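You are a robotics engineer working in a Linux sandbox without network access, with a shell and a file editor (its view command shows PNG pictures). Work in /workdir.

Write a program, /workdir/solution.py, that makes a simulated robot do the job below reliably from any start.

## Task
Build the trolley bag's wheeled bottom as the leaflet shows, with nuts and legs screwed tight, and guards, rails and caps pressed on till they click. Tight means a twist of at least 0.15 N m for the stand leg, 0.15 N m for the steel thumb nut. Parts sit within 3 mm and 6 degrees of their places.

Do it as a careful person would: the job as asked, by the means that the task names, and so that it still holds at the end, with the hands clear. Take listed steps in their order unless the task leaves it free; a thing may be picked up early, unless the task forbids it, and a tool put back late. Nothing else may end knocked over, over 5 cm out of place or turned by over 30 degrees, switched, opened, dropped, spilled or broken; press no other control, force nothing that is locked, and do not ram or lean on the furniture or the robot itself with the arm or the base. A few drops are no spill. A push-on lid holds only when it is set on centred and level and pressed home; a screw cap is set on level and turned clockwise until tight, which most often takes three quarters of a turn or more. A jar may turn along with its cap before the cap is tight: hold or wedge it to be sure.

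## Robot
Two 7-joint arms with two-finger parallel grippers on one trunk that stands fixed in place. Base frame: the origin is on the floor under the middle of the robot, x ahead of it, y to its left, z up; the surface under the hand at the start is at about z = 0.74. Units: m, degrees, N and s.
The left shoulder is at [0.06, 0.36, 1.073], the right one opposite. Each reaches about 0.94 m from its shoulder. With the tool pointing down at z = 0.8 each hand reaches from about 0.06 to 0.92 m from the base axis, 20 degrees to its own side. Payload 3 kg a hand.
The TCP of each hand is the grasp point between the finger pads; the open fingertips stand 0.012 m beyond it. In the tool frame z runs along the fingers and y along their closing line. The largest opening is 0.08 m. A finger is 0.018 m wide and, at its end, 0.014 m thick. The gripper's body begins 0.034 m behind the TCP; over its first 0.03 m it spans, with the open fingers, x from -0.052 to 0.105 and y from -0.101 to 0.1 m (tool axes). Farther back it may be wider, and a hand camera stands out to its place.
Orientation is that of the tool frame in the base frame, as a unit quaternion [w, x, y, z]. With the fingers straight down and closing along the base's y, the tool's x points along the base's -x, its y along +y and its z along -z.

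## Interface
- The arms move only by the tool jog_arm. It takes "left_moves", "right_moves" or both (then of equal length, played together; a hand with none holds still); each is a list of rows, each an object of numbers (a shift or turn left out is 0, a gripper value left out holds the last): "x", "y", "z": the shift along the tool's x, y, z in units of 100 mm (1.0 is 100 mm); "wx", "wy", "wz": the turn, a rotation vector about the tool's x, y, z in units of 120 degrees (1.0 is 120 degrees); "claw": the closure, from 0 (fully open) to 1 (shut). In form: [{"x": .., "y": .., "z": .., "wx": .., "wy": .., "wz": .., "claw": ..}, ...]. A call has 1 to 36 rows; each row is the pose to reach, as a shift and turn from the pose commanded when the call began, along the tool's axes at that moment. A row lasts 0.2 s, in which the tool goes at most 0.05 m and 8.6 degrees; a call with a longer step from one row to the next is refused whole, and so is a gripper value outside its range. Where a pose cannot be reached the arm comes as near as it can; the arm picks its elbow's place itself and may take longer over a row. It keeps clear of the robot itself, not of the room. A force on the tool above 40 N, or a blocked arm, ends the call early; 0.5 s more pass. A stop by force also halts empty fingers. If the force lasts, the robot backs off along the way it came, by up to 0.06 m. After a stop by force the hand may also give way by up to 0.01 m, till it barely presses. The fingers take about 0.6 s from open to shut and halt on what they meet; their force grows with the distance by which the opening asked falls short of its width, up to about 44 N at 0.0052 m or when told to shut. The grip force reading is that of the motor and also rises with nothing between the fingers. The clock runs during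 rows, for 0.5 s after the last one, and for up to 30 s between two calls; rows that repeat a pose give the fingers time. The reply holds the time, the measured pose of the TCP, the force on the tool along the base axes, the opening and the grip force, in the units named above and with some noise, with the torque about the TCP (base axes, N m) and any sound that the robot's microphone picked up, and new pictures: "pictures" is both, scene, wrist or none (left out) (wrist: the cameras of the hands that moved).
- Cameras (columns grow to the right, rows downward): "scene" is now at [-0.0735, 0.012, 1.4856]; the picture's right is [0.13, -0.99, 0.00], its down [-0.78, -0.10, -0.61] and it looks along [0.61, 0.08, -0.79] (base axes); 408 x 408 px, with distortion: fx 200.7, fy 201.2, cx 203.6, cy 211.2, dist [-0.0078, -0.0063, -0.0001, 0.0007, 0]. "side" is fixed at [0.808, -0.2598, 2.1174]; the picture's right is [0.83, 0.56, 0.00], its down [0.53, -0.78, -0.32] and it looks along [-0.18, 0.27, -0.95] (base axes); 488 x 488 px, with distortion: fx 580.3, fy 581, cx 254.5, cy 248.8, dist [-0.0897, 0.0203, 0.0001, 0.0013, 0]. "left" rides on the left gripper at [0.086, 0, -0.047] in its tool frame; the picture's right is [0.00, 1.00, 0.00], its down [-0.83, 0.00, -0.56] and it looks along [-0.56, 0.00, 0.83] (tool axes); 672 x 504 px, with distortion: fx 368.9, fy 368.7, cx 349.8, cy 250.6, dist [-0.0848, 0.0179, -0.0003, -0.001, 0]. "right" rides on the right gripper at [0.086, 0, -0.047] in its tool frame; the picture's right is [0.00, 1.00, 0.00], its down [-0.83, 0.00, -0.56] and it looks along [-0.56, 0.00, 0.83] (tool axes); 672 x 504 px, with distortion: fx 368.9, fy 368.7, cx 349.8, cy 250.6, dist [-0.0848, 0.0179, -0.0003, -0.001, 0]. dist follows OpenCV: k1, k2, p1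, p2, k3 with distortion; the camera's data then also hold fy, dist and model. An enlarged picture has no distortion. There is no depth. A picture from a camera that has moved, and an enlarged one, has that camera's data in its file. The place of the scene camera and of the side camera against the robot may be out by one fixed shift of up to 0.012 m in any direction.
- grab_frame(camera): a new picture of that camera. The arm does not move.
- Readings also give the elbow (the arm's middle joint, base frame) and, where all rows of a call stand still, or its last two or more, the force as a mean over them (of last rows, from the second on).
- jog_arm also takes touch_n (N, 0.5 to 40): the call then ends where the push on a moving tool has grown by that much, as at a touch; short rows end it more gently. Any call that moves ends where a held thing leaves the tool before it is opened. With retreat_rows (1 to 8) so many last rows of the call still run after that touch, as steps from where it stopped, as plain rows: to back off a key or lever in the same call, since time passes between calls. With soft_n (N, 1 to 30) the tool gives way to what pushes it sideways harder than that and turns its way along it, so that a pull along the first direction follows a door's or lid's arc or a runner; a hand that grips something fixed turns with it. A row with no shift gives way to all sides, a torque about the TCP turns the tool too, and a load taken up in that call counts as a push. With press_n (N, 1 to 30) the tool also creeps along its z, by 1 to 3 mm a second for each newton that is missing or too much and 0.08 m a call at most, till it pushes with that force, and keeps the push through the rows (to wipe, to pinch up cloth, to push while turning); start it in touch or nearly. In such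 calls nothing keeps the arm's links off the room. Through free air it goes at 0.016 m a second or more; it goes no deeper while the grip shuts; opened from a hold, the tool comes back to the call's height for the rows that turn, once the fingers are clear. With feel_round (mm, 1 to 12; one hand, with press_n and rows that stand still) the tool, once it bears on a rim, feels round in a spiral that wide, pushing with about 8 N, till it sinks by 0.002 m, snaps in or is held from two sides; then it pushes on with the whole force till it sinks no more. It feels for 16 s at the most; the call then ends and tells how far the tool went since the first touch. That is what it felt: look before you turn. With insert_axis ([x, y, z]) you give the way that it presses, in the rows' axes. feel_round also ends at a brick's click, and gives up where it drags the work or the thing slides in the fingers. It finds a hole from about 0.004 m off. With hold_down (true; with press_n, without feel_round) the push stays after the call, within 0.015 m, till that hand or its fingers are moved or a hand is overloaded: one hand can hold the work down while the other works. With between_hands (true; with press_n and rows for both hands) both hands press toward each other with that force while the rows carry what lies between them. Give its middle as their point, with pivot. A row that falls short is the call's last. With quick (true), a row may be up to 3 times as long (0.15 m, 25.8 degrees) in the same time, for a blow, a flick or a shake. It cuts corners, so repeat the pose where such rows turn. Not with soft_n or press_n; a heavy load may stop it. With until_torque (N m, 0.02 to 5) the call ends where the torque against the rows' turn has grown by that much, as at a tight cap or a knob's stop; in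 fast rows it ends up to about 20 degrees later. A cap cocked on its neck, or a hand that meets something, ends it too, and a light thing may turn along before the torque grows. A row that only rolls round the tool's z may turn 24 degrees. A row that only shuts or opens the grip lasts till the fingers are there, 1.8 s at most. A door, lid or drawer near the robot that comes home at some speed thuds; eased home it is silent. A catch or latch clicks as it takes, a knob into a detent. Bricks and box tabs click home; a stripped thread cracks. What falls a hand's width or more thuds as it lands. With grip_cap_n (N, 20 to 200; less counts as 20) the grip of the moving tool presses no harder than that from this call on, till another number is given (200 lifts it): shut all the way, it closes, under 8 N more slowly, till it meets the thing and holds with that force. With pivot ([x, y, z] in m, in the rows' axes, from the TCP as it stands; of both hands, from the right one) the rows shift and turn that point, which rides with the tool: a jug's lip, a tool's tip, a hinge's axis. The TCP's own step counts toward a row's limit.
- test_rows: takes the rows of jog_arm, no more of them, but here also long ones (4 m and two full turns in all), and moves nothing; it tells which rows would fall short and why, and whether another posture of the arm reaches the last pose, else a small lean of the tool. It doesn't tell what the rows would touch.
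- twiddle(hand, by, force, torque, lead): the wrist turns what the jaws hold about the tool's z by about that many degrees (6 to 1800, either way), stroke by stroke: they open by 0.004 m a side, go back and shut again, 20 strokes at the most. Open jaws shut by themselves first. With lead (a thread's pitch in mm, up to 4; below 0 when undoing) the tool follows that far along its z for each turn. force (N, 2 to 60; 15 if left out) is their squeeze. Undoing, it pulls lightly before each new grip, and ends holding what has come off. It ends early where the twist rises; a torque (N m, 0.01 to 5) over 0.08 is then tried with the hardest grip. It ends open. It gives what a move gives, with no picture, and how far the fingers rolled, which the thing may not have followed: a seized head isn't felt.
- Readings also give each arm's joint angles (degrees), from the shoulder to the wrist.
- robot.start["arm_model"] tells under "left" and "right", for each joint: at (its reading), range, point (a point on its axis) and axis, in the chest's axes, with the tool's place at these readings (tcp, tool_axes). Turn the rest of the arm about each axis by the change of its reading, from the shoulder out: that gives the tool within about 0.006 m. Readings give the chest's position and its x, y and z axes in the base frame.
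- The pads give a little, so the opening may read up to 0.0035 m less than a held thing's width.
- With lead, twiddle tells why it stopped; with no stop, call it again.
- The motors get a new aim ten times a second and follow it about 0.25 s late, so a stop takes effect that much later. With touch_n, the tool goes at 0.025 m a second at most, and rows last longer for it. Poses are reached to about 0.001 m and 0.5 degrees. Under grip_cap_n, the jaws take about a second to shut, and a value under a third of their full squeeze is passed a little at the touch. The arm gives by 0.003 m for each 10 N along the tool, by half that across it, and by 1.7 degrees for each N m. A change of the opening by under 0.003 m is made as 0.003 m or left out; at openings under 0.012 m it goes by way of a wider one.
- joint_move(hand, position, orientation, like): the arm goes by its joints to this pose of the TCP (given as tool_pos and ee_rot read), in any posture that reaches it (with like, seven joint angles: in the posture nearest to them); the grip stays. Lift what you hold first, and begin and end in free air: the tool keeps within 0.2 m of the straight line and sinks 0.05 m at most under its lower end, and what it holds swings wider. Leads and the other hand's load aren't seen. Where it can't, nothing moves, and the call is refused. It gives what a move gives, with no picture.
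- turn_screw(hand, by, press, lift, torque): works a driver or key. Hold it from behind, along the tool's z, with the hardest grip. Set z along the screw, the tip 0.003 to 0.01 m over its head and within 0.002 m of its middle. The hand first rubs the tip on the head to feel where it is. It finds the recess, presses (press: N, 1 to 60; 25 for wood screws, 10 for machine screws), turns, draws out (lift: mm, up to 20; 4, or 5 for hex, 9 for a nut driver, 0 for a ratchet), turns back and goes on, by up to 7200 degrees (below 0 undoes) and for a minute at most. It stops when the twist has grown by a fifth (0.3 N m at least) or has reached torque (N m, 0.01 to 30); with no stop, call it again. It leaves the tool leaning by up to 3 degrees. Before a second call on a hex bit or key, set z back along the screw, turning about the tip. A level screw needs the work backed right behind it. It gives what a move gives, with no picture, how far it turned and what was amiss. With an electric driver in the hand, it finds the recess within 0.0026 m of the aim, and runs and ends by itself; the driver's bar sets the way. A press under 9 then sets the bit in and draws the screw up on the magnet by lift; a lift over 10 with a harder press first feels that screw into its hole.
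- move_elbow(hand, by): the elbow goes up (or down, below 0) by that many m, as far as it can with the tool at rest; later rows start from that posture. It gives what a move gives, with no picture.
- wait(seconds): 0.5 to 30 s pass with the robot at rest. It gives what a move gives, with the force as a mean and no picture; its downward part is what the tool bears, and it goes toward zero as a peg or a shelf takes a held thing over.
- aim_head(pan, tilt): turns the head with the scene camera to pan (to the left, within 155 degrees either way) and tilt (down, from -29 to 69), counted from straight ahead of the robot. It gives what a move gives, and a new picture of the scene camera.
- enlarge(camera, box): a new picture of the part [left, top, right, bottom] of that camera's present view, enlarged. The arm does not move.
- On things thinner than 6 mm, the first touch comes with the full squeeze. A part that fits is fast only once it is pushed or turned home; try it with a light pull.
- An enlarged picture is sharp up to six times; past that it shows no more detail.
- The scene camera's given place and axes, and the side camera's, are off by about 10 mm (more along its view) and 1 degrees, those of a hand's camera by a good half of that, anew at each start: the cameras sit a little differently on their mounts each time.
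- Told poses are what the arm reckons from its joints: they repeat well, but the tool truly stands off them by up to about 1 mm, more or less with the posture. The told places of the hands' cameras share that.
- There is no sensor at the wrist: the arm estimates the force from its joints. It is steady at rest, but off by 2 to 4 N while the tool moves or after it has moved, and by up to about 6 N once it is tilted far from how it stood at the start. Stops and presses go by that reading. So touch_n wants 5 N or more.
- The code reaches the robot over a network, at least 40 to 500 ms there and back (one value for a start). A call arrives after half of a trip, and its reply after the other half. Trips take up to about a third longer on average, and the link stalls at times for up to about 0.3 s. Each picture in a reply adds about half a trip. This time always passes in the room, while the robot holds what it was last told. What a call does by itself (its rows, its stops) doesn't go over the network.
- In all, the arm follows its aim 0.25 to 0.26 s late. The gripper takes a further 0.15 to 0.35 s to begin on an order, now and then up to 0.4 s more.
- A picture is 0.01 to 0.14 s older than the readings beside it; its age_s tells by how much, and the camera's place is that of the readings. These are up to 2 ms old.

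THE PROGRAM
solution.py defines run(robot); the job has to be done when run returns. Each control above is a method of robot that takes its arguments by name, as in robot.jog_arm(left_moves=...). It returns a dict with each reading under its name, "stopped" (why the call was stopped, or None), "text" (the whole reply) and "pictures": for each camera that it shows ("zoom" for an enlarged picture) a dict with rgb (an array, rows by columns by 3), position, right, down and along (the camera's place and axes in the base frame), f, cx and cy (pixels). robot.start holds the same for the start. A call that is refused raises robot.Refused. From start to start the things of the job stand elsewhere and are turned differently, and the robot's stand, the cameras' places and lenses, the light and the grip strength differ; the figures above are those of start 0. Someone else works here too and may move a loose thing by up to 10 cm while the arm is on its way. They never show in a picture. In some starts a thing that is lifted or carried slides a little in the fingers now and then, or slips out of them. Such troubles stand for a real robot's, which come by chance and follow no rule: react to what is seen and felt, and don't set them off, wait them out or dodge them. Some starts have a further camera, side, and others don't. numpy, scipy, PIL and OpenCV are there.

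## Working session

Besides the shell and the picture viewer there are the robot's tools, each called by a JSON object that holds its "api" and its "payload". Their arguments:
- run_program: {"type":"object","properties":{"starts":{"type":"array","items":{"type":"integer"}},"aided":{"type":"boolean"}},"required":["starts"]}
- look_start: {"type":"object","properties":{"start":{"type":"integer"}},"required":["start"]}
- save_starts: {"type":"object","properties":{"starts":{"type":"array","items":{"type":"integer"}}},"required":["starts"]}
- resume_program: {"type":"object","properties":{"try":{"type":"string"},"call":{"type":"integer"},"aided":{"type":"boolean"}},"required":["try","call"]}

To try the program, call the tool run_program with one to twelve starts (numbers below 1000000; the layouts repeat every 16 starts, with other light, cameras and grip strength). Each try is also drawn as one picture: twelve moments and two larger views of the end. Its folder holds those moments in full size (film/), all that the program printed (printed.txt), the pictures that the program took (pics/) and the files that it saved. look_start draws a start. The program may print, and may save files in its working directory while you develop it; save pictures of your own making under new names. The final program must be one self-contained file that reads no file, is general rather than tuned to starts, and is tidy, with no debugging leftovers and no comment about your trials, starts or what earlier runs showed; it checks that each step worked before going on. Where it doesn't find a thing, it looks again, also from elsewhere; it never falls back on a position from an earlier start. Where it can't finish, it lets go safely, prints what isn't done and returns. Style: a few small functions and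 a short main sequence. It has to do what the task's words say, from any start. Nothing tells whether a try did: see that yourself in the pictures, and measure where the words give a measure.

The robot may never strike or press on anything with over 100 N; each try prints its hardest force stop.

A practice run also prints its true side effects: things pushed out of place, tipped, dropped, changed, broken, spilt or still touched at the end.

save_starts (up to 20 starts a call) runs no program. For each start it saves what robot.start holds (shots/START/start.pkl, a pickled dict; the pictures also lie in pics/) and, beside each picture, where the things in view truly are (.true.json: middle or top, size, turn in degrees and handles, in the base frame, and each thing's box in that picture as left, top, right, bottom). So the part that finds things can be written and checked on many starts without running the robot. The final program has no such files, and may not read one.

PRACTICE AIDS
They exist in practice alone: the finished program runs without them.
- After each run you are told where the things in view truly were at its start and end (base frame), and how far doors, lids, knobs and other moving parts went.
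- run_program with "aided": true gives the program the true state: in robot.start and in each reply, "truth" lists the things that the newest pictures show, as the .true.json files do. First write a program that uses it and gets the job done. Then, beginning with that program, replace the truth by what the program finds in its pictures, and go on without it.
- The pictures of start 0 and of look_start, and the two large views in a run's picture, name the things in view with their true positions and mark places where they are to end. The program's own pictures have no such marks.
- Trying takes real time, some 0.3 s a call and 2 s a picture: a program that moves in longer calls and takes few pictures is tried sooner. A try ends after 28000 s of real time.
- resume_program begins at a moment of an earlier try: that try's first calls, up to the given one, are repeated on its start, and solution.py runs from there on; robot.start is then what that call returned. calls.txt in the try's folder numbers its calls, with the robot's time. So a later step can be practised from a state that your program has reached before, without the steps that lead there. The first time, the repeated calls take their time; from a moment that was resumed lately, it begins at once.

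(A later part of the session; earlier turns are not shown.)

```bash
cd /workdir; cat src/c_vision.py
```

```text
# ---------------------------------------------------------------- seeing

# Colours as (log red/green, log blue/green), counted from the colour of the mat.
COLOURS = {"mat": (0, 0), "board": (0.52, -0.07), "grey": (0.35, 0.17), "red": (1.2, 0.23), "orange": (0.95, -0.42),
           "teal": (-0.25, 0.2), "yellow": (0.5, -0.8)}
WIDE = (14, 12, 9, 6, 4, 3, 2, 2)
LEVEL = TABLE + 12 * MM
LEAFLET_SLOPE = 1.75
CELL = 1.5 * MM
ORIGIN = np.array([0.1, -0.78])
GRID = np.stack(np.meshgrid(np.arange(720), np.arange(1040), indexing="ij"), -1) * CELL + ORIGIN


def cells(points):
    """The grid cells under the points, as an index for any map of the table."""
    ij = np.rint((np.asarray(points)[..., :2] - ORIGIN) / CELL).astype(int).clip(0, np.array(GRID.shape[:2]) - 1)
    return ij[..., 0], ij[..., 1]


def disc(radius):
    return cv2.getStructuringElement(cv2.MORPH_ELLIPSE, (2 * round(radius / CELL) + 1,) * 2)


def grown(mask, by):
    """A mask with its border moved out, or in for a length below 0."""
    return (cv2.dilate if by > 0 else cv2.erode)(mask.astype(np.uint8), disc(abs(by))) > 0


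def blur(image, sigma):
    return cv2.GaussianBlur(image.astype(np.float32), (0, 0), sigma)


def octant(normals):
    """Which of the eight directions of the edge maps lies nearest to each normal."""
    return np.rint(np.arctan2(normals[:, 1], normals[:, 0]) * 8 / np.pi).astype(int) % 8


def camera_pose(picture):
    T = shift(*picture["position"])
    T[:3, :3] = Rotation.from_matrix(np.c_[picture["right"], picture["down"], picture["along"]]).as_matrix()
    return T


class View:
    """A picture with its camera's pose, and the things (shape, pose) known to stand in front of others."""

    def __init__(self, picture, screens=()):
        self.pose = self.told = camera_pose(picture)
        self.focal = np.array([picture["f"], picture["fy"]])
        self.centre, self.distortion = np.array([picture["cx"], picture["cy"]]), picture["dist"]
        self.screens = list(screens)
        self.rgb = picture["rgb"]
        self.image = blur(np.sqrt(self.rgb + 10.0), 0.8)
        self.grain = 2 * np.median(norm(self.image[:, 2:] - self.image[:, :-2], axis=2)) + 0.1

    @property
    def eye(self):
        return self.pose[:3, 3]

    def behind(self, things):
        """The same view with more things in front."""
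        view = copy(self)
        view.screens = self.screens + things
        return view

    def unscreened(self):
        view = copy(self)
        view.screens = []
        return view

    def pixels(self, points):
        """Where points given in the camera's axes appear."""
        x, y = (points[:, :2] / points[:, 2:].clip(MM)).clip(-1.3, 1.3).T
        k1, k2, p1, p2, _ = self.distortion
        r = x * x + y * y
        g = 1 + k1 * r + k2 * r * r
        bent = np.c_[x * g + 2 * p1 * x * y + p2 * (r + 2 * x * x), y * g + 2 * p2 * x * y + p1 * (r + 2 * y * y)]
        return bent * self.focal + self.centre

    def project(self, points):
        return self.pixels(apply(inv(self.pose), points))

    def inside(self, uv):
        return ((uv > 2) & (uv < np.array(self.rgb.shape[1::-1]) - 3)).all(-1)

    def outline(self, shape, T):
        """The edge points of a thing that show: in its own axes, as pixels, their normals and lengths."""
        i = shape.visible(apply(inv(T), self.eye))
        for other, S in self.screens:
            i = i[~other.hides(apply(inv(S) @ T, shape.points[i]), apply(inv(S), self.eye), 1.2 * MM)]
        uv = self.project(apply(T, shape.points[i]))
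        along = 10 * (self.project(apply(T, shape.points[i] + shape.spans[i] / 10)) - uv)
        length = norm(along, axis=1) + 1e-9
        keep = self.inside(uv)
        return shape.points[i][keep], uv[keep], (along[:, ::-1] * (-1, 1) / length[:, None])[keep], length[keep]

    def edges(self, uv, normal, reach):
        """How far along each normal the nearest strong edge lies, and its clearness from 0 to 1."""
        if not len(uv):
            return np.zeros(0), np.zeros(0)
        k = np.arange(-reach - 1, reach + 1.01, 0.5)
        at = (uv[:, None] + k[:, None] * normal[:, None]).astype(np.float32)
        line = cv2.remap(self.image, at, None, cv2.INTER_CUBIC, borderMode=cv2.BORDER_REPLICATE)
        g = norm(line[:, 2:] - line[:, :-2], axis=2)
        peak = (g[:, 1:-1] >= g[:, 2:]) & (g[:, 1:-1] > g[:, :-2])
        j = np.argmax(peak * np.sqrt(g[:, 1:-1]) * np.exp(-(k[2:-2] / reach) ** 2), 1) + 1
        a, b, c = (g[np.arange(len(uv)), j + d] for d in (-1, 0, 1))
        offset = k[j + 1] + (0.25 * (a - c) / np.minimum(a - 2 * b + c, -1e-6)).clip(-0.5, 0.5)
        return offset, peak.any(1) * b * b / (b * b + self.grain ** 2)

    def agreement(self, shape, T, ends=False):
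        """The share of a thing's outline that the picture bears out, and that outline's length in pixels.

        With ends, only the edges count that run across most others, as a long thing's ends do.
        """
        _, uv, normal, length = self.outline(shape, T)
        if ends:
            length = length * (normal @ np.linalg.eigh(normal.T * length @ normal)[1][:, 0]) ** 4
        offset, clear = self.edges(uv, normal, 2)
        return length @ (clear * np.exp(-offset ** 2 / 1.5)) / (length.sum() + (1 if ends else 10)), length.sum()

    def slopes(self):
        """The square of the picture's slope at each pixel, in each of eight directions."""
        gx, gy = (cv2.Sobel(self.image, -1, *d, scale=1 / 8) for d in ((1, 0), (0, 1)))
        return np.float32([np.sum((gx * x + gy * y) ** 2, 2) for x, y, _ in ring(1, 0, n=16)[:8]])

    @cached_property
    def edge_maps(self):
        """How clear an edge each pixel shows, by direction."""
        return np.array([blur(g / (g + 4 * self.grain ** 2), 1) for g in self.slopes()])

    def unexplained_edges(self, cell):
        """Coarser edge maps, in cells of so many pixels, that leave out the edges of the known things."""
        slopes = self.slopes()
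        top = slopes.max(0) + 1e-9
        clear = top / (top + self.grain ** 2)
        for shape, T in self.screens:
            _, uv, normal, length = self.unscreened().outline(shape, T)
            half = normal[:, ::-1] * (1, -1) * length[:, None] / 2
            cv2.polylines(clear, np.rint(np.stack([uv - half, uv + half], 1)).astype(np.int32), False, 0, 5)
        spread = np.ones((2 * cell + 1,) * 2)
        maps = [blur(cv2.dilate(clear * (g / top) ** 3, spread), 0.7 * cell)[::cell, ::cell] for g in slopes]
        return maps - 0.5 * np.mean(maps, 0)

    def slide(self, shape, T, reach, across=(0, 0, 1)):
        """The pose shifted in a plane, by up to reach pixels, to where its outline fits best."""
        _, uv, normal, length = self.outline(shape, T)
        maps, votes = np.pad(self.edge_maps, ((0,), (reach,), (reach,))), np.zeros((2 * reach + 1,) * 2)
        for (u, v), k, w in zip(np.rint(uv).astype(int), octant(normal), length):
            votes += w * maps[k, v:v + len(votes), u:u + len(votes)]
        step = (np.array(np.unravel_index(votes.argmax(), votes.shape))[::-1] - reach) * votes.any()
        sight = apply(T, shape.middle) - self.eye
        moved = sight + self.pose[:3, :2] @ (step / self.focal) * (sight @ self.pose[:3, 2])
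        return shift(*moved * (sight @ across) / (moved @ across) - sight) @ T

    def colour_map(self, white, z):
        """The colour's index (-1 where unseen) and the brightness of each cell of the plane at height z."""
        logs = np.log(blur(self.rgb, 0.9) + 6)
        chroma = logs[..., [0, 2]] - logs[..., 1:2] - white
        index = np.argmin([norm(chroma - c, axis=2) for c in COLOURS.values()], 0).astype(np.float32)
        for shape, T in self.screens:
            for solid in shape.solids:
                polygon = cv2.convexHull(self.project(apply(T, solid)).astype(np.int32))
                cv2.fillConvexPoly(index, polygon, -1)
                cv2.polylines(index, [polygon], True, -1, 7)
        at = self.project(np.c_[GRID.reshape(-1, 2), np.full(GRID.size // 2, z)]).reshape(GRID.shape).astype(np.float32)
        return (cv2.remap(index, at, None, cv2.INTER_NEAREST, borderValue=-1),
                cv2.remap(logs.mean(2), at, None, cv2.INTER_LINEAR))


def mat_colour(view):
    """The chroma of the green mat in this camera, which serves as its white balance."""
    logs = np.log(blur(view.rgb, 1.5) + 6).reshape(-1, 3)
    chroma = logs[:, [0, 2]] - logs[:, 1:2]
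    centre = np.array([-0.38, -0.12])
    for radius in (0.25, 0.15, 0.1):
        near = norm(chroma - centre, axis=1) < radius
        centre = np.median(chroma[near], 0) if near.any() else centre
    return centre


def adjust(sights, spread, reaches):
    """Fits numbers x, each within about its spread, till shapes lie on the pictures' edges.

    sights(x) lists triples of a view, a shape and that shape's pose in the camera's axes.
    """
    spread = np.asarray(spread, float)
    x = np.zeros(len(spread))
    for reach in reaches:
        found = []
        for view, shape, T in sights(x):
            points, uv, normal, length = view.outline(shape, view.pose @ T)
            offset, clear = view.edges(uv, normal, reach)
            found.append((points, uv + offset[:, None] * normal, normal, clear * np.minimum(length, 5) / 5))

        def misses(x):
            return np.concatenate([np.sum((view.pixels(apply(T, points)) - edge) * normal, 1)
                                   for (view, _, T), (points, edge, normal, _) in zip(sights(x), found)])

        miss = misses(x)
        slope = np.stack([(misses(x + 1e-3 * d) - miss) * 1e3 for d in np.diag(spread)], 1)
        step = np.zeros(len(x))
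        for scale in (reach, reach / 2, reach / 4):
            weight = np.concatenate([f[3] for f in found]) / (1 + ((miss + slope @ step) / scale) ** 2) / scale ** 2
            step = -np.linalg.solve(slope.T * weight @ slope + np.eye(len(x)), slope.T * weight @ miss + x / spread)
        x = x + step * spread
    return x


def fit(shape, T, views, spread, reaches=(5, 4, 3, 2, 2), axes=None):
    """The pose near T that matches the views best; spread: mm along, then degrees about, the axes."""
    axes = shift(*apply(T, shape.middle)) if axes is None else axes

    def moved(x):
        return axes @ twist(x) @ inv(axes) @ T

    spread = np.r_[np.array(spread[:3]) * MM, np.radians(spread[3:])] + 1e-6
    return moved(adjust(lambda x: [(v, shape, inv(v.pose) @ moved(x)) for v in views], spread, reaches))


def support(view, shape, T):
    """A view's agreement with a pose, allowing for the millimetre by which the camera's told place may be off."""
    T = fit(shape, T, [view], (1, 1, 1, 0, 0, 0), (3, 2))
    ends, length = view.agreement(shape, T, ends=True)
    return min(view.agreement(shape, T)[0], ends + 0.1 if length > 20 else 1)


def best_fit(shape, starts, view, spread, reaches=WIDE, axes=None):
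    """The best of the fits from several starts, and its agreement; the first start is favoured."""
    poses = [fit(shape, T, [view], spread, reaches, axes) for T in starts]
    shares = np.array([view.agreement(shape, T)[0] for T in poses])
    k = np.argmax(shares + 0.06 * (np.arange(len(poses)) == 0))
    return poses[k], shares[k]


def levelled(T):
    """The nearest pose whose z axis is upright."""
    return shift(*T[:3, 3]) @ turn("z", heading(T))


def hand_eye(views, base):
    """The error of a hand camera's mount, and the base's pose, from views of the base and the open fingers."""
    marks = np.array([(*p, 0) for p in LEG_STUDS + CRADLE_STUDS]) * MM
    x, seen, base = np.zeros(12), [], levelled(base)
    spread = np.array([0.006] * 3 + [0.01] * 3 + [0.02] * 3 + [1e-5, 1e-5, 0.05])

    def misses(x):
        rows = [(apply(v.told @ twist(x[:6]) @ T, marks) - apply(base @ twist(x[6:]), marks)) / norm(T[:3, 3]) / 0.002
                for v, T in seen]
        return np.r_[np.ravel(rows), x / spread]

    for view in views:
        view.pose = view.told @ twist(x[:6])
        T = fit(BASE, view.slide(BASE, base @ twist(x[6:]), 30), [view], (10, 10, 10, 0.7, 0.7, 2), WIDE)
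        seen.append((view, inv(view.pose) @ T))
        x = least_squares(misses, x, x_scale=spread, loss="soft_l1").x

    def sights(d):
        error = twist(x[:6] + d[:6])
        return ([(v, BASE, inv(v.told @ error) @ base @ twist(x[6:] + d[6:])) for v in views]
                + [(v.unscreened(), PADS, inv(CAMERA @ error)) for v in views])

    x = x + adjust(sights, spread, (6, 4, 3, 2, 2))
    return twist(x[:6]), base @ twist(x[6:])


def merit(shape, T, views, likely=1):
    """How much outline, in pixels, speaks for a pose."""
    return sum((likely * share - 0.3) * length for share, length in (v.agreement(shape, T) for v in views))


def glimpse(part, view):
    """A part's merit in a single view, in which a long part that looks rolled over seldom is so."""
    return merit(part.shape, part.pose, [view], 1 if part.kind.round or tilt(part.kind, part.pose) < 40 else 0.8)


def resting(shape, roll, yaw, x, y, z):
    """The pose of a shape, rolled about its length and turned, that rests on height z with its middle at x, y."""
    T = turn("z", yaw) @ turn("x", roll)
    return shift(*(x, y) - apply(T, shape.middle)[:2], z - apply(T, shape.corners)[:, 2].min()) @ T


def shadow(shape, T, eye, z, border):
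    """A shape's silhouette on the plane at height z, as a small mask and the grid cell of its corner."""
    solids = [apply(T, s) - eye for s in shape.solids]
    spots = [(eye[:2] + s[:, :2] * (z - eye[2]) / s[:, 2:] - ORIGIN) / CELL for s in solids]
    corner = np.vstack(spots).min(0).astype(int) - border
    mask = np.zeros(np.vstack(spots).max(0).astype(int) - corner + border + 2, np.uint8)
    for s in spots:
        cv2.fillConvexPoly(mask, cv2.convexHull(np.rint((s - corner)[:, ::-1] * 8).astype(np.int32)), 1, 8, 3)
    return mask, corner


def guesses(kind, blob, eye, z, ground):
    """Resting poses of a kind, as (score, pose), whose silhouette covers some of a blob and little else.

    The blob is a map with 1 inside, 0 outside and 0.5 where that cannot be told.
    """
    cell = np.argwhere(blob == 1)
    spot = cell.mean(0) * CELL + ORIGIN
    border = max(3, round(0.1 * np.ptp(kind.shape.corners[:, 1]) / CELL))
    found = []
    for roll in kind.rests:
        tries = []
        for yaw in range(0, 360 if roll % 180 else 1 if kind.round else 180, 10):
            T = resting(kind.shape, roll, yaw, *spot, ground[cells(spot)])
            mask, corner = shadow(kind.shape, T, eye, z, border + 1)
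            if mask.sum() > 2.5 * len(cell):
                continue
            rim = cv2.dilate(mask, disc(border * CELL)) - mask
            low = (cell.min(0) - np.array(mask.shape) // 2).clip(0)
            high = np.maximum(cell.max(0) + np.array(mask.shape) // 2, low + mask.shape)
            window = np.pad(blob, ((0, 300), (0, 300)))[low[0]:high[0], low[1]:high[1]].astype(np.float32)
            score = cv2.matchTemplate(window, np.float32(mask / mask.sum() - rim / rim.sum()), cv2.TM_CCORR)
< truncated lines 316-364 >
...eturn T @ turn("z", np.degrees(np.arctan2(-T[2, 0], T[2, 1])))
    return T


def identify(blob, kinds, view, ground):
    """The part that explains a blob best, or None."""
    tries = [(score, kind, T) for kind in kinds for score, T in guesses(kind, blob, view.eye, LEVEL, ground)]
    least = max([0.45] + [t[0] - 0.2 for t in tries])
    ranked = []
    for score, kind, T in (t for t in tries if t[0] > least):
        leans = [twist((0, 0, 0, *p)) for p in ring(0.4, 0, n=5)] if kind.round and T[2, 2] > 0.9 else []
        for lean in [np.eye(4)] + leans:
            S = fit(kind.shape, about(apply(T, kind.shape.middle), lean) @ T, [view], (4, 4, 2, 8, 8, 8))
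            part = Part(kind, S, view.agreement(kind.shape, S)[0])
            ranked.append((glimpse(part, view) * score, part))
    return max(ranked, key=lambda r: r[0])[1] if ranked else None


def detect(view, mask, unseen, unsure, kinds, ground):
    """The parts of these kinds that show whole in a view, given a mask of their colour on the table."""
    parts, todo = [], blobs(mask, 130 * MM ** 2)
    while todo:
        blob = todo.pop()
        part = identify(np.where(blob, 1, 0.5 * (unseen | unsure)), kinds, view, ground)
        if part and part.trust > 0.35:
            spot = grown(stamp(part.shape, part.pose, view.eye, LEVEL), 2 * CELL)
            parts += [part] if unseen[spot].mean() < 0.08 else []
            todo += blobs(blob & ~spot, 200 * MM ** 2) if spot[blob].mean() > 0.1 else []
    return parts


def facings(kind):
    """Turns, some 20 degrees apart, that show a kind from all its sides."""
    for polar in range(0, 181, 15 if kind.round else 20):
        n = 1 if kind.round else int(9 * np.sin(np.radians(polar))) + 1
        yield from (turn("x", polar) @ turn("z", k * 180 / n) for k in range(n))


def hunches(kind, point, view, reach):
    """Rough poses, turned in any way and within reach of a point, ranked by the unexplained edges along them."""
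    shape, sight, found = kind.shape, point - view.eye, []
    scale = view.focal[0] / (sight @ view.pose[:3, 2])
    cell = max(2, round(norm(np.ptp(shape.corners, axis=0)) * scale / 50))
    n = round(reach * scale / cell)
    windows = sliding_window_view(np.pad(view.unexplained_edges(cell), ((0,), (n,), (n,))), (2 * n + 1,) * 2, (1, 2))
    likely = np.exp(-0.5 * np.add.outer(*[np.linspace(-1, 1, 2 * n + 1) ** 2] * 2))
    for side in facings(kind):
        i = shape.visible(shape.middle + norm(sight) * side[2, :3])
        i = i[np.linspace(0, len(i) - 1, 100).astype(int)]
        for spin in range(0, 360, 10):
            T = shift(*point) @ toward((0, 0, -1), sight) @ turn("z", spin) @ side @ shift(*-shape.middle)
            uv = view.project(apply(T, shape.points[i]))
            normal = (view.project(apply(T, shape.points[i] + shape.spans[i])) - uv)[:, ::-1] * (-1, 1)
            u, v = np.rint(uv / cell).astype(int).clip(0, np.array(windows.shape[2:0:-1]) - 1).T
            length = np.float32(norm(normal, axis=1))
            votes = likely * np.tensordot(length / length.sum(), windows[octant(normal), v, u], 1)
            step = (np.array(np.unravel_index(votes.argmax(), votes.shape))[::-1] - n) * cell / scale
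            found.append((votes.max(), about(view.eye, toward(sight, sight + view.pose[:3, :2] @ step)) @ T))
    return [T for _, T in sorted(found, key=lambda f: -f[0])]


def search(kind, point, views, reach):
    """Poses, turned in any way, at which two views may show a part of this kind within reach of a point."""
    for view, other in (views[:2], views[1::-1]):
        bare = view.unscreened()
        poses = [fit(kind.shape, T, [bare], (5, 5, 15, 10, 10, 10), WIDE[1:6])
                 for T in hunches(kind, point, view, reach)[:120]]
        for T in sorted(poses, key=lambda T: -merit(kind.shape, T, [bare]))[:8]:
            sight = T[:3, 3] - view.eye
            T = other.slide(kind.shape, T, 40, np.cross(sight, np.cross(sight, T[:3, 3] - other.eye)))
            yield fit(kind.shape, T, views, (5, 5, 8, 10, 10, 10), WIDE)


def sunk(shape, T, other, S, depth=3 * MM):
    """Whether much of one thing would lie within another."""
    return other.holds(apply(inv(S) @ T, shape.points), depth).mean() > 0.1


def raise_relief(heights, shape, T):
    """Enters the upper side of a shape into a map of heights."""
    for solid, planes in zip(shape.solids, shape.planes):
        i, j = cells(apply(T, solid))
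        window = np.s_[i.min():i.max() + 1, j.min():j.max() + 1]
        p = planes @ inv(T)
        z = -(GRID[window] @ p[:, :2].T + p[:, 3] - 0.3 * MM) / np.where(abs(p[:, 2]) < 1e-6, 1e-6, p[:, 2])
        top, bottom = z[..., p[:, 2] > -1e-6].min(2), z[..., p[:, 2] <= -1e-6].max(2)
        heights[window] = np.maximum(heights[window], np.where(top > bottom, top - 0.3 * MM, 0))


class Bench:
    """What is known of the table: the base, the boards, the loose parts and those that are mounted."""

    def __init__(self, base):
        self.put_base(base)
        self.loose, self.mounted = [], []
        self.let_go = {kind: [] for kind in KINDS.values()}  # the places where parts have left a hand
        self.mat, self.board = np.zeros((2, *GRID.shape[:2]), bool)

    def built(self):
        """The base and the mounted parts as (shape, pose); the latter keep their own poses in the base's axes."""
        return [(BASE, self.base)] + [(p.shape, self.base @ p.pose) for p in self.mounted]

    def things(self, without=None):
        return self.built() + [(p.shape, p.pose) for p in self.loose if p is not without]

    def lying(self, kind):
        return [p for p in self.loose if p.kind is kind]

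    def lost(self, kind):
        """Whether a part of this kind is neither mounted nor clearly seen."""
        return sum(p.trust > 0.55 for p in self.lying(kind)) < self.missing(kind)

    def missing(self, kind):
        return sum(p.kind is kind for p in leaflet()) - sum(p.kind is kind for p in self.mounted)

    def put_base(self, base):
        self.base = shift(z=TABLE + BASE_HEIGHT - base[2, 3]) @ levelled(base)

    def follow_base(self, view):
        """Measures the loose base again, with all that is on it; False where the view does not bear it out."""
        shape, spread = joined([(s, inv(self.base) @ T) for s, T in self.built()]), (2, 2, 0.5, 0.1, 0.1, 1)
        base, share = best_fit(shape, [self.base], view, spread)
        hidden = view.agreement(shape, base)[1] < 100
        if share < (0.53 if self.mounted else 0.65) and not hidden:
            turned = [about(view.tool[:3, 3], turn("z", a)) @ self.base for a in (0, -2, 2, -4, 4, -7, -10)]
            base, share = best_fit(shape, [base] + [view.slide(shape, T, 40) for T in turned], view, spread, WIDE[3:])
        log("base", (untwist(inv(self.base) @ base) * (1e3, 1e3, 1e3, 57, 57, 57)).round(1), np.round(view.agreement(shape, base), 2))  #DEV
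        record("base", SHELL, self.base, [view.behind(self.built()[1:])])  #DEV
        if share > 0.4:
            self.put_base(base)
        return share > 0.4 or hidden

    def gap(self, seat, view):
        """How many mm above its seat a view shows a part to stand; None where it does not stand there."""
        lifts = [shift(z=z * MM) for z in np.linspace(0, seat.kind.lead, 4)]
        self.follow_base(view.behind([(seat.shape, lift @ self.base @ seat.pose) for lift in lifts[::3]]))
        place, view = self.base @ seat.pose, view.behind(self.built())
        pose, share = best_fit(seat.shape, [lift @ place for lift in lifts], view, (0.3, 0.3, 2, 0.5, 0.5, 0.5), WIDE[2:])
        off = (pose - place)[:3, 3] / MM
        record("check", seat.kind, pose, [view])  #DEV
        log("gap", seat.kind.name, off.round(1), (untwist(inv(place) @ pose)[3:] * 57).round(1), np.round(view.agreement(seat.shape, pose), 2))  #DEV
        upright = norm(untwist(inv(place) @ pose)[3:]) < np.radians(5)
        return off[2] if share > 0.45 and norm(off[:2]) < 2.5 and upright and off[2] > -2.5 else None

    def likeliest(self, kind, poses, views):
        """The part at the pose that the views bear out best, trusted as far as the weakest of those that show it."""
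        shape, poses = kind.shape, list(poses)
        pose = max(poses, key=lambda T: (not any(sunk(shape, T, *thing) for thing in [(DESK, np.eye(4)), *self.built()]),
                                         merit(shape, T, views)))
        shows = [v for v in views if v.agreement(shape, pose)[1] > 0.3 * v.unscreened().agreement(shape, pose)[1]]
        return Part(kind, pose, min(support(view, shape, pose) for view in shows) if len(shows) > 1 else 0)

    def enter(self, part):
        """Lists a part that has been measured, in place of whatever was thought to lie there."""
        def clashes(p):
            pair = (p.shape, p.pose), (part.shape, part.pose)
            return norm(p.middle - part.middle) < 6 * MM or any(sunk(*a, *b, 1.5 * MM) for a, b in (pair, pair[::-1]))

        self.loose = [p for p in self.loose if not clashes(p)] + [part]

    def footprint(self, shape, T):
        return stamp(shape, T, T[:3, 3] + (0, 0, 99), TABLE)

    def boards(self):
        return [hull(blob) for blob in blobs(grown(grown(self.board & self.on_mat(), -3 * MM), 3 * MM), 0.02)]

    def on_mat(self):
        return hull(grown(self.mat, -4 * MM))

    def clutter(self):
        """Where something other than the kit, such as the leaflet, stands on the mat."""
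        free = np.any([self.mat, *self.boards(), grown(self.footprint(BASE, self.base), 15 * MM)], 0)
        other = grown(grown(~free & self.on_mat(), 6 * MM), -6 * MM)
        large = grown(grown(other, -45 * MM), 62 * MM) & grown(grown(other, -10 * MM), 14 * MM)
        return np.any([np.zeros_like(large), *map(hull, blobs(large, 0))], 0)

    def ground(self):
        """The height of what a loose part would lie on, cell by cell."""
        return np.where(self.footprint(BASE, self.base), self.base[2, 3], TABLE + BOARD_HEIGHT * np.any(self.boards(), 0))

    def heights(self, without=None):
        """The height of everything on the table, cell by cell."""
        clutter = self.clutter()
        depth = cv2.dilate(np.cumsum(clutter, 0, np.float32), np.ones((1, 41))) * CELL
        heights = self.ground() + clutter * (LEAFLET_SLOPE * (depth - 8 * MM)).clip(0.02, 0.3)
        for shape, T in self.things(without):
            raise_relief(heights, shape, T)
        return heights

    def colours(self, view, white):
        """The view's colour map; the mat and the boards that it shows are remembered."""
        index, light = view.colour_map(white, LEVEL)
        seen = {name: index == k for k, name in enumerate(COLOURS)}
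        self.mat |= blur(seen["mat"], 2) > 0.6
        self.board |= (blur(seen["board"], 2) > 0.6) & ~self.covered(view)
        return seen, index < 0, light

    def covered(self, view, but=None):
        """Where the mounted parts show in a view's map, but for those of one colour."""
        spots = [stamp(p.shape, self.base @ p.pose, view.eye, LEVEL) for p in self.mounted if p.kind.colour != but]
        return grown(sum(spots, np.zeros(self.mat.shape, np.uint8)) > 0, 3 * MM)

    def near(self, point, without=None, reach=0.13):
        """The things that may hide some of what lies at a point."""
        return [(s, T) for s, T in self.things(without) if s is BASE or norm(T[:3, 3] - point) < reach]

    def candidates(self, view, white, margin):
        """The cells that a view does not show, and by colour those where a loose part may be and those in doubt."""
        seen, unseen, light = self.colours(view, white)
        unseen |= norm(GRID - view.eye[:2], axis=2) > 1.15 * (view.eye[2] - LEVEL)
        base, clutter = stamp(BASE, self.base, view.eye, LEVEL) > 0, self.clutter()
        covered, rim = self.covered(view), grown(base, 3 * MM) & ~grown(base, -12 * MM)
        for blob in blobs(~(seen["mat"] | seen["board"] | unseen | covered | grown(base, 10 * MM)), 0.003):
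            clutter |= blob & (clutter[blob].mean() > 0.3)
        beyond = cv2.distanceTransform(np.uint8(~self.on_mat()), cv2.DIST_L2, 3) * CELL
        free = (beyond < margin) & ~grown(clutter, 4 * MM) & ~unseen
        coloured = self.covered(view, but="grey")
        masks = {name: (mask & free & ~coloured, covered) for name, mask in seen.items()}
        grey = seen["grey"] & free & ~rim & ~covered
        grey = grey & ~base & (beyond == 0) | standing_out(light, grey & base) | standing_out(light, grey & (beyond > 0))
        masks["grey"] = grey, covered | rim
        return unseen, masks

    def strangers(self, view, white, kind):
        """Where a view shows something unknown of about a kind's colour and size, on the mat or beside it."""
        known = [stamp(p.shape, p.pose, view.eye, LEVEL) for p in self.loose if p.trust > 0.55]
        mask = self.candidates(view, white, 0.25)[1][kind.colour][0] & ~grown(sum(known, np.zeros(self.mat.shape)) > 0, 3 * MM)
        sizes = np.sort(np.ptp(kind.shape.corners, axis=0))
        return [GRID[blob].mean(0) for blob in blobs(grown(grown(mask, -CELL), CELL), 0.15 * sizes[1] * sizes[2])
                if blob.sum() * CELL ** 2 < 4 * sizes[1] * sizes[2]]

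    def notice(self, view, white):
        """Brings the list of loose parts up to date with a view."""
        unseen, masks = self.candidates(view, white, 0.03)
        rivals, kept, taken = [], [], np.zeros(unseen.shape, bool)
        for part in self.loose:
            spot = stamp(part.shape, part.pose, view.eye, LEVEL) > 0
            if unseen[spot].mean() > 0.08:
                kept.append(part)
                taken |= spot
            else:
                clear = view.behind(self.near(part.middle, part))
                pose = fit(part.shape, part.pose, [clear], (3, 3, 1, 3, 3, 3))
                rivals.append(Part(part.kind, pose, clear.agreement(part.shape, pose)[0]))
        wanted = [k for k in KINDS.values() if self.missing(k)]
        for colour, (mask, unsure) in masks.items():
            alike = [k for k in wanted if k.colour == colour]
            if alike:
                rivals += detect(view.behind(self.built()[1:]), mask & ~taken, unseen, unsure, alike, self.ground())
        for part, old in product(rivals, self.loose):
            if part.kind is old.kind and norm(part.middle - old.middle) < 0.012:
                part.pose = facing(part.kind, part.pose, old.pose)
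        for part in sorted(rivals, key=lambda p: -glimpse(p, view)):
            spot = stamp(part.shape, part.pose, view.eye, LEVEL) > 0
            if part.trust > 0.35 and taken[spot].mean() < 0.4:
                kept.append(part)
                taken |= spot
        ranked = [sorted((p for p in kept if p.kind is k), key=lambda p: -p.trust) for k in wanted]
        self.loose = [p for parts in ranked for n, p in enumerate(parts) if n < self.missing(p.kind) or p.trust > 0.55]
```

```bash
cd /workdir; cat src/d_motion.py src/e_plan.py
```

```text
# ---------------------------------------------------------------- moving

PLAIN_POSTURE = [-34, -25, 0, 150, 0, 55, -14]


class Trouble(Exception):
    """A step has failed; it may be tried again after a new look."""


def tool_pose(position, yaw, pitch=0, roll=0):
    return shift(*position) @ turn("z", yaw) @ turn("y", pitch) @ turn("x", roll) @ DOWN


class Arm:
    """One arm with its hand camera. Poses are in the bench's axes, which calibration ties to the arm's own."""

    def __init__(self, robot, side):
        self.robot, self.side = robot, side
        self.sign = 1 if side == "left" else -1
        self.reading = robot.start
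        self.frame, self.sag, self.mount_error = np.eye(4), np.eye(4), np.eye(4)
        self.white, self.other, self.clicked = None, None, False
        self.rest = tool_pose((0.36, 0.56 * self.sign, 1.0), 20 * self.sign)

    def read(self, name):
        return self.reading[f"{self.side}_{name}"]

    @property
    def pose(self):
        T = shift(*self.read("tool_pos"))
        T[:3, :3] = Rotation.from_quat(np.roll(self.read("ee_rot"), -1)).as_matrix()
        return self.sag @ self.frame @ T

    @property
    def shoulder(self):
        return self.frame[:3, 3] + (0.06, 0.36 * self.sign, 1.073)

    @property
    def opening(self):
        return self.read("grip_width")

    def holds(self, width):
        """Whether the shut fingers stand as on a thing of this width in mm."""
        return abs(self.opening / MM - width + 0.8) < 2.2

    def at(self, T):
        miss = untwist(inv(self.pose) @ T)
        return norm(miss[:3]) < 0.02 and norm(miss[3:]) < 0.1

    def bearing(self, point):
        return np.degrees(np.arctan2(point[..., 1] - self.shoulder[1], point[..., 0] - self.shoulder[0]))

    def angles(self, T):
        """Yaw, pitch and roll of tool poses, the yaw counted within the wrist's range."""
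        yaw, pitch, roll = np.degrees([np.arctan2(-T[..., 1, 0], -T[..., 0, 0]), np.arcsin(T[..., 2, 0]),
                                       np.arctan2(T[..., 2, 1], -T[..., 2, 2])])
        middle = self.bearing(T[..., :3, 3]) - 45 * self.sign
        return np.array([middle + (yaw - middle + 180) % 360 - 180, pitch, roll])

    def wrist(self, T, upward=1):
        """The middle of the wrist at tool poses; it stands out from the tool's axis toward the shoulder."""
        axis = T[..., :3, 2]
        top = T[..., :3, 3] - 0.207 * axis
        way = (self.shoulder - top) * (1, 1, upward)
        return top + 0.088 * unit(way - np.sum(way * axis, -1, keepdims=True) * axis)

    def bend(self, T):
        """The angle of the wrist's middle joint at tool poses, with the elbow up."""
        reach = self.wrist(T, upward=0) - self.shoulder
        d = norm(reach, axis=-1)
        forearm = np.arcsin(-reach[..., 2] / d) + np.arccos(((d * d + 0.0476) / (0.7856 * d)).clip(-1, 1))
        outward = np.arctan2(np.sum(T[..., :2, 2] * unit(reach[..., :2]), -1), -T[..., 2, 2])
        return 78 - np.degrees(forearm + outward)

    def strain(self, T):
        """How awkward tool poses are: 0 is easy, and over 1 is out of reach."""
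        stretch = norm(self.wrist(T) - self.shoulder, axis=-1)
        spin = abs(self.angles(T)[0] - self.bearing(T[..., :3, 3]) + 45 * self.sign)
        spin = spin + (angle(T[..., :3, 2], (0, 0, -1)) - 10).clip(0, 40)
        from_other_arm = norm(T[..., :2, 3] - 0.207 * T[..., :2, 2] - (0.25, -0.49 * self.sign), axis=-1)
        from_other_shoulder = norm(T[..., :2, 3] - self.other.shoulder[:2], axis=-1)
        return np.max([(stretch - 0.66) / 0.055, (0.3 - stretch) / 0.1, (spin - 110) / 45, (-10 - self.bend(T)) / 16,
                       (0.3 - from_other_arm) / 0.1, (0.43 - from_other_shoulder) / 0.05], 0).clip(0)

    def rows(self, poses):
        rows = []
        for T in poses:
            v = untwist(inv(self.pose) @ T)
            rows.append(dict(zip(("x", "y", "z", "wx", "wy", "wz"), [*v[:3] * 10, *np.degrees(v[3:]) / 120])))
        return rows

    def call(self, control, **arguments):
        try:
            self.reading = {**self.reading, **control(**arguments)}
        except self.robot.Refused as refusal:
            raise Trouble(f"the {self.side} arm refuses a move ({refusal})") from refusal
        self.clicked |= any(sound in self.reading["text"].partition("heard")[2] for sound in ("snap", "click"))

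    def jog(self, rows, **options):
        """Plays rows and returns why they were stopped, or None."""
        self.call(self.robot.jog_arm, **{f"{self.side}_moves": rows}, **options)
        note(self, rows, options)  #DEV
        return self.reading["stopped"]

    def line(self, start, end, step=0.045):
        """Poses from start to end, near enough to one another to serve as rows."""
        a, b = np.r_[start[:3, 3], self.angles(start)], np.r_[end[:3, 3], self.angles(end)]
        n = int(max(norm(b[:3] - a[:3]) / step, np.abs(b[3:] - a[3:]).sum() / 8)) + 1
        return [tool_pose(p[:3], *p[3:]) for p in np.linspace(a, b, n + 1)[1:]]

    def path(self, corners, step=0.045):
        return [T for a, b in zip((self.pose, *corners), corners) for T in self.line(a, b, step)]

    def go(self, *corners, step=0.045, **options):
        """Moves along straight lines through the corners; returns why it was stopped, or None."""
        path = self.path(corners, step)
        for _ in range(8):
            stopped = self.jog(self.rows(path[:21]), **options)
            if stopped or len(path) <= 21:
                return stopped
            path = self.path(path[21:22], step) + path[22:]
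        return "it does not get there"

    def settle(self, T):
        """Takes up what a move has left undone; the arm moves in whole mm along the base's axes."""
        for _ in range(3):
            miss = (T[:3, 3] - self.pose[:3, 3]) / MM
            step = np.where(abs(miss) > 0.6, np.rint(miss), 0) * MM
            aim = (T if norm(untwist(inv(self.pose) @ T)[3:]) > 0.01 else self.pose).copy()
            aim[:3, 3] = self.pose[:3, 3] + step
            if np.allclose(aim, self.pose) or self.go(aim):
                break
        return norm(self.pose[:3, 3] - T[:3, 3]) < 2 * MM

    def route(self, T):
        """The corners of the easier way to T: straight there, or with the hand upright while it turns."""
        middle = (self.pose[:3, 3] + T[:3, 3]) / 2
        ways = [T], [tool_pose(middle, self.angles(S)[0]) for S in (self.pose, T)] + [T]
        return min(ways, key=lambda way: max(1, self.strain(np.array(self.path(way))).max()))

    def travel(self, T, height):
        """Goes up to the height, across, and down to T, once the other arm is out of the way."""
        self.other.park()
        if self.go(*(shift(z=max(0, height - S[2, 3])) @ S for S in (self.pose, *self.route(T))), T):
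            raise Trouble(f"the {self.side} arm was stopped on its way")

    def grip(self, opening):
        self.jog([{"claw": float(np.clip(1 - opening / 0.08, 0, 1))}])

    def look(self, screens=()):
        """A new picture. The camera's told place is steadier than the tool's, so the tool's is tied to it."""
        self.call(self.robot.grab_frame, camera=self.side)
        view = View(self.reading["pictures"][self.side])
        view.told = self.frame @ view.told
        view.pose = view.told @ self.mount_error
        view.tool = view.told @ inv(CAMERA)
        self.sag = shift(*view.tool[:3, 3] - self.pose[:3, 3]) @ self.sag
        view.screens = [(fingers(self.opening, 4 if self.white is None else 0.5), view.tool), *screens]
        keep(self, view)  #DEV
        return view

    def vantage(self, target, distance, pitch=25, swing=0):
        """An easy tool pose from which the camera sees the target, as nearly in the way asked as can be."""
        poses = []
        for lean, more in product((pitch, pitch - 12, pitch - 25, pitch - 40, 45), (0, 30, -30)):
            T = tool_pose((0, 0, 0), self.bearing(target) + swing + more, lean)
            poses.append(shift(*target - apply(T @ CAMERA, (0, -0.12 * distance, distance))) @ T)
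        return min(poses, key=lambda T: max(self.strain(T), 0.7))

    def twisted(self):
        """Whether the upper arm or the forearm has wound up on the way."""
        return max(map(abs, self.read("joint angles")[2:5:2])) > 45

    def parked(self):
        return self.at(self.rest)

    def park(self):
        """Takes the hand out of the way, and there lets a twisted arm go back to its plain posture."""
        with suppress(Trouble):
            if not self.parked():
                self.go(shift(z=max(0, 0.93 - self.pose[2, 3])) @ self.pose, self.rest)
            if self.twisted() or not self.parked():
                orientation = np.roll(Rotation.from_matrix(self.rest[:3, :3]).as_quat(), 1)
                self.call(self.robot.joint_move, hand=self.side, position=self.rest[:3, 3].tolist(),
                          orientation=orientation.tolist(), like=PLAIN_POSTURE)
                note(self, [], {"joint_move": 1})  #DEV


# ---------------------------------------------------------------- planning

STOP_COST, RELAY_COST = 10, 20
EDGE_SPOTS = [(x, k * (145 - d)) for k in (1, -1) for d in (15, 19) for x in (-42, -50)]
EDGE_SPOTS += [(d - 105, y) for d in (15, 19) for y in (-70, 0, 70)]
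SPOTS = EDGE_SPOTS + [(x, y) for x in (-6, 60) for y in (0, 50, -50)] + [(-148, y) for y in (0, 50, -50, 100, -100)]
SPOTS += [(-100, y) for y in (225, -225, 310, -310)]


@dataclass(eq=False)
class Grasp:
    tool: np.ndarray  # the tool's pose in the part's axes
    width: float
    cost: float
    rough: bool


@dataclass(eq=False)
class Move:
    """An arm takes a part and puts it at a goal, given in the base's axes; that is its seat if the move is final."""
    arm: Arm
    grasp: Grasp
    spin: np.ndarray  # the turn of the part onto itself that brings it under the grasp
    goal: np.ndarray
    final: bool
    stroke: float = 0  # how far the hand can turn the part on its seat
    relay: Grasp = None  # the grasp with which the other hand takes the part over on the way


def variants(kind, hold):
    """The grasps of one hold. A leaning finger grips with its lower corner, and at the upper end of the part."""
    upright, middle, z = turn("x", -kind.rests[0]), kind.shape.middle[2] / MM, hold.height
    leans = range(-min(hold.lean, 170), hold.lean + 1, 10)
    rolls = (0, 3, -3) if hold.lean < 90 and not kind.round else (0,)
    for lean, roll, x, side in product(leans, rolls, {hold.aside, -hold.aside}, {hold.side, -hold.side % 360}):
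        height = middle + (z - middle) * np.clip(2 * np.cos(np.radians(lean)), -1, 1)
        corner = 5 * np.sin(np.radians(2 * lean)) * (height < 10)
        contact = upright @ turn("z", hold.yaw) @ shift(x * MM, 0, height * MM)
        tool = contact @ turn("x", side) @ turn("y", lean) @ turn("x", roll) @ DOWN
        depths = [(k * hold.over, 3 - 3 * k) for k in (1, 0.6, 0.2)] + [(3.3 - z, 7)] * (3.3 < z < 7 and lean % 180 == 0)
        for depth, cost in depths:
            reach = shift(corner * MM, 0, (depth + hold.width / 2 * abs(np.radians(roll)) - 12) * MM)
            yield Grasp(tool @ reach, hold.width, hold.cost + cost + abs(roll), hold.rough)


@lru_cache(maxsize=None)
def grasps(kind):
    return [grasp for hold in kind.holds for grasp in variants(kind, hold)]


@lru_cache(maxsize=None)
def relays(kind):
    """The cost of passing a part from each grasp to each other; the hands stand crosswise, one beside the other."""
    x, axes = np.array([g.tool[0, 3] for g in grasps(kind)]), np.array([g.tool[:3, 2] for g in grasps(kind)])
    square = abs(axes[:, 0]) < 0.01
    crosswise = np.outer(square, square) & (abs(axes @ axes.T) < 0.01) & (abs(x[:, None] - x) > 0.07)
    return np.where(crosswise, RELAY_COST + np.array([g.cost for g in grasps(kind)]), np.inf)


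def spins(kind, standing=False):
    """The turns that leave a part looking the same; if asked, only those that also leave its top on top."""
    flips, top = (0, 180) if kind.shape is WHEEL else (0,), turn("x", kind.rests[0])[2, :3]
    turns = [turn("z", a) @ turn("y", flip) for a in range(0, 360, 15 if kind.round else 180) for flip in flips]
    return np.array([T for T in turns if not standing or top @ T[:3, :3] @ top > 0.99])


class Planner:
    """Chooses arms and grasps for one part among the other things on the bench; later attempts choose more freely."""

    def __init__(self, arms, bench, part, attempt=0):
        self.arms, self.bench, self.kind = arms, bench, part.kind
        self.grasps, self.spins = grasps(part.kind), spins(part.kind, standing=True)
        self.grasp_costs = np.array([g.cost for g in self.grasps])
        self.whim = lambda shape, rng=np.random.default_rng(attempt): min(attempt, 4) * rng.random(shape)
        heights = bench.heights(without=part).astype(np.float32)
        self.margins = [(cv2.erode(heights, disc(CELL)) - 1.5 * MM, 25)]
        self.margins += [(cv2.dilate(heights, disc(m * CELL)), cost) for m, cost in ((0, 5), (1, 1.5), (3, 0))]
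        self.wrist_floor = cv2.dilate(heights, np.ones((61, 61))) + 0.07

    def crowding(self, tools, width):
        """What it costs that the hand comes near things at these poses; infinite where it touches them."""
        costs, i = np.full(len(tools), np.inf), np.arange(len(tools))
        tools = tools.astype(np.float32)
        points = hand_points(width) @ tools[:, :3, :3].transpose(0, 2, 1) + tools[:, None, :3, 3]
        for heights, cost in self.margins:
            i = i[(points[i, :, 2] - heights[cells(points[i])]).min(1) > 0.6 * MM]
            costs[i] = cost
        return costs

    def effort(self, arm, tools):
        """What it costs an arm to stand at these poses and to rise from them; infinite where it cannot."""
        strain, wrist = np.maximum(arm.strain(tools), arm.strain(shift(z=0.08) @ tools)), arm.wrist(tools, upward=0)
        cost = 3 * strain ** 2 + abs(arm.angles(tools)[0] - arm.bearing(tools[:, :3, 3])) / 120
        return np.where((strain <= 1) & (wrist[:, 2] > self.wrist_floor[cells(wrist)]), cost, np.inf)

    def costs(self, poses, lean_cost=lambda lean: lean / 15, steepest=64):
        """The cost of holding the part at each pose with each arm and each grasp."""
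        costs = np.full((len(poses), len(self.arms), len(self.grasps)), np.inf)
        for g, grasp in enumerate(self.grasps):
            tools = poses @ grasp.tool
            lean = angle(tools[:, :3, 2], (0, 0, -1))
            i = np.flatnonzero((lean < steepest) & (abs(tools[:, 2, 1]) < 0.62))
            costs[i, :, g] = np.transpose([self.effort(arm, tools[i]) + lean_cost(lean[i]) for arm in self.arms])
            i = i[costs[i, :, g].min(1) < np.inf]
            costs[i, :, g] += self.crowding(tools[i], grasp.width)[:, None]
        return costs + self.whim(costs.shape)

    def mountings(self, seat):
        """The costs at the seat by (stroke, spin, arm, grasp), and those strokes."""
        poses = shift(z=self.kind.drop * MM) @ seat @ self.spins
        if self.kind.finish != "screw":
            return self.costs(poses, lambda lean: lean / 6, 41)[None], [0]
        costs, steps = self.costs(poses, lambda lean: lean ** 2 / 14, 21), np.arange(3, 11)
        return np.array([np.max([np.roll(costs, k, 0) for k in range(n + 1)], 0) + 12 / n for n in steps]), 15 * steps

    def stands(self):
        """The ways to lay the part on a free and flat spot, each as the list of poses that look the same."""
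        shape, ground, found = self.kind.shape, self.bench.ground(), []
        firm = grown(self.bench.on_mat(), -12 * MM)
        lowest, highest = cv2.erode(ground * firm, disc(3 * CELL)), self.margins[-1][0]
        for spot, roll in product(SPOTS, self.kind.rests + (180,) * (shape is NUT)):
            x, y, _ = apply(self.bench.base, np.array([*spot, 0]) * MM)
            z = ground[cells((x, y))]
            for yaw in range(0, 360 if roll % 180 else 1 if self.kind.round else 180, 15):
                poses = resting(shape, roll, heading(self.bench.base) + yaw, x, y, z) @ self.spins
                under = cells(apply(poses[0], shape.points))
                if highest[under].max() - lowest[under].min() < MM:
                    found.append(poses[abs(poses[:, 2, 1]) < 0.01] if len(poses) > 2 else poses)
        return found

    def next_move(self, pose, seat):
        """The first move on the cheapest way from a pose to the seat, or None."""
        picks, (mountings, strokes) = self.costs(pose @ spins(self.kind)), self.mountings(seat)
        start, finish = picks.min(0) + self.grasp_costs, mountings.min((0, 1)) + 2 * self.grasp_costs
        onward = finish = np.where([g.rough for g in self.grasps], np.inf, finish)
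        stands = self.stands() if (start + finish).min() > start.min() + finish.min() + STOP_COST else []
        if stands:
            poses, ends, drop = np.concatenate(stands), np.cumsum([len(s) for s in stands])[:-1], self.kind.drop
            places = {z: np.split(self.costs(shift(z=z * MM) @ poses), ends) for z in {drop, 0}}
            setting, taking = (np.array([p.min(0) for p in places[z]]) for z in (drop, 0))
            for _ in range(4):
                stops = setting + STOP_COST + (taking + self.grasp_costs + onward).min((1, 2), keepdims=True)
                passings = relays(self.kind) + stops.min(0)[::-1, None]
                onward = np.min([finish, stops.min(0), passings.min(2)], 0)
        a, g = np.unravel_index((start + onward).argmin(), start.shape)
        log("cost", round((start + onward)[a, g], 1), "direct", round((start + finish).min(), 1), "start", round(start.min(), 1), "finish", round(finish.min(), 1), len(stands))  #DEV
        if start[a, g] + onward[a, g] == np.inf:
            return None
        pick = self.arms[a], self.grasps[g], spins(self.kind)[picks[:, a, g].argmin()]
        if onward[a, g] < finish[a, g]:
            passed = onward[a, g] < stops[:, a, g].min()
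            a, g = (1 - a, passings[a, g].argmin()) if passed else (a, g)
            n = stops[:, a, g].argmin()
            goal = inv(self.bench.base) @ stands[n][places[drop][n][:, a, g].argmin()]
            return Move(*pick, goal, False, relay=self.grasps[g] if passed else None)
        k, s = np.unravel_index(mountings[..., a, g].argmin(), mountings.shape[:2])
        return Move(*pick, inv(self.bench.base) @ seat @ self.spins[s], True, strokes[k])
```

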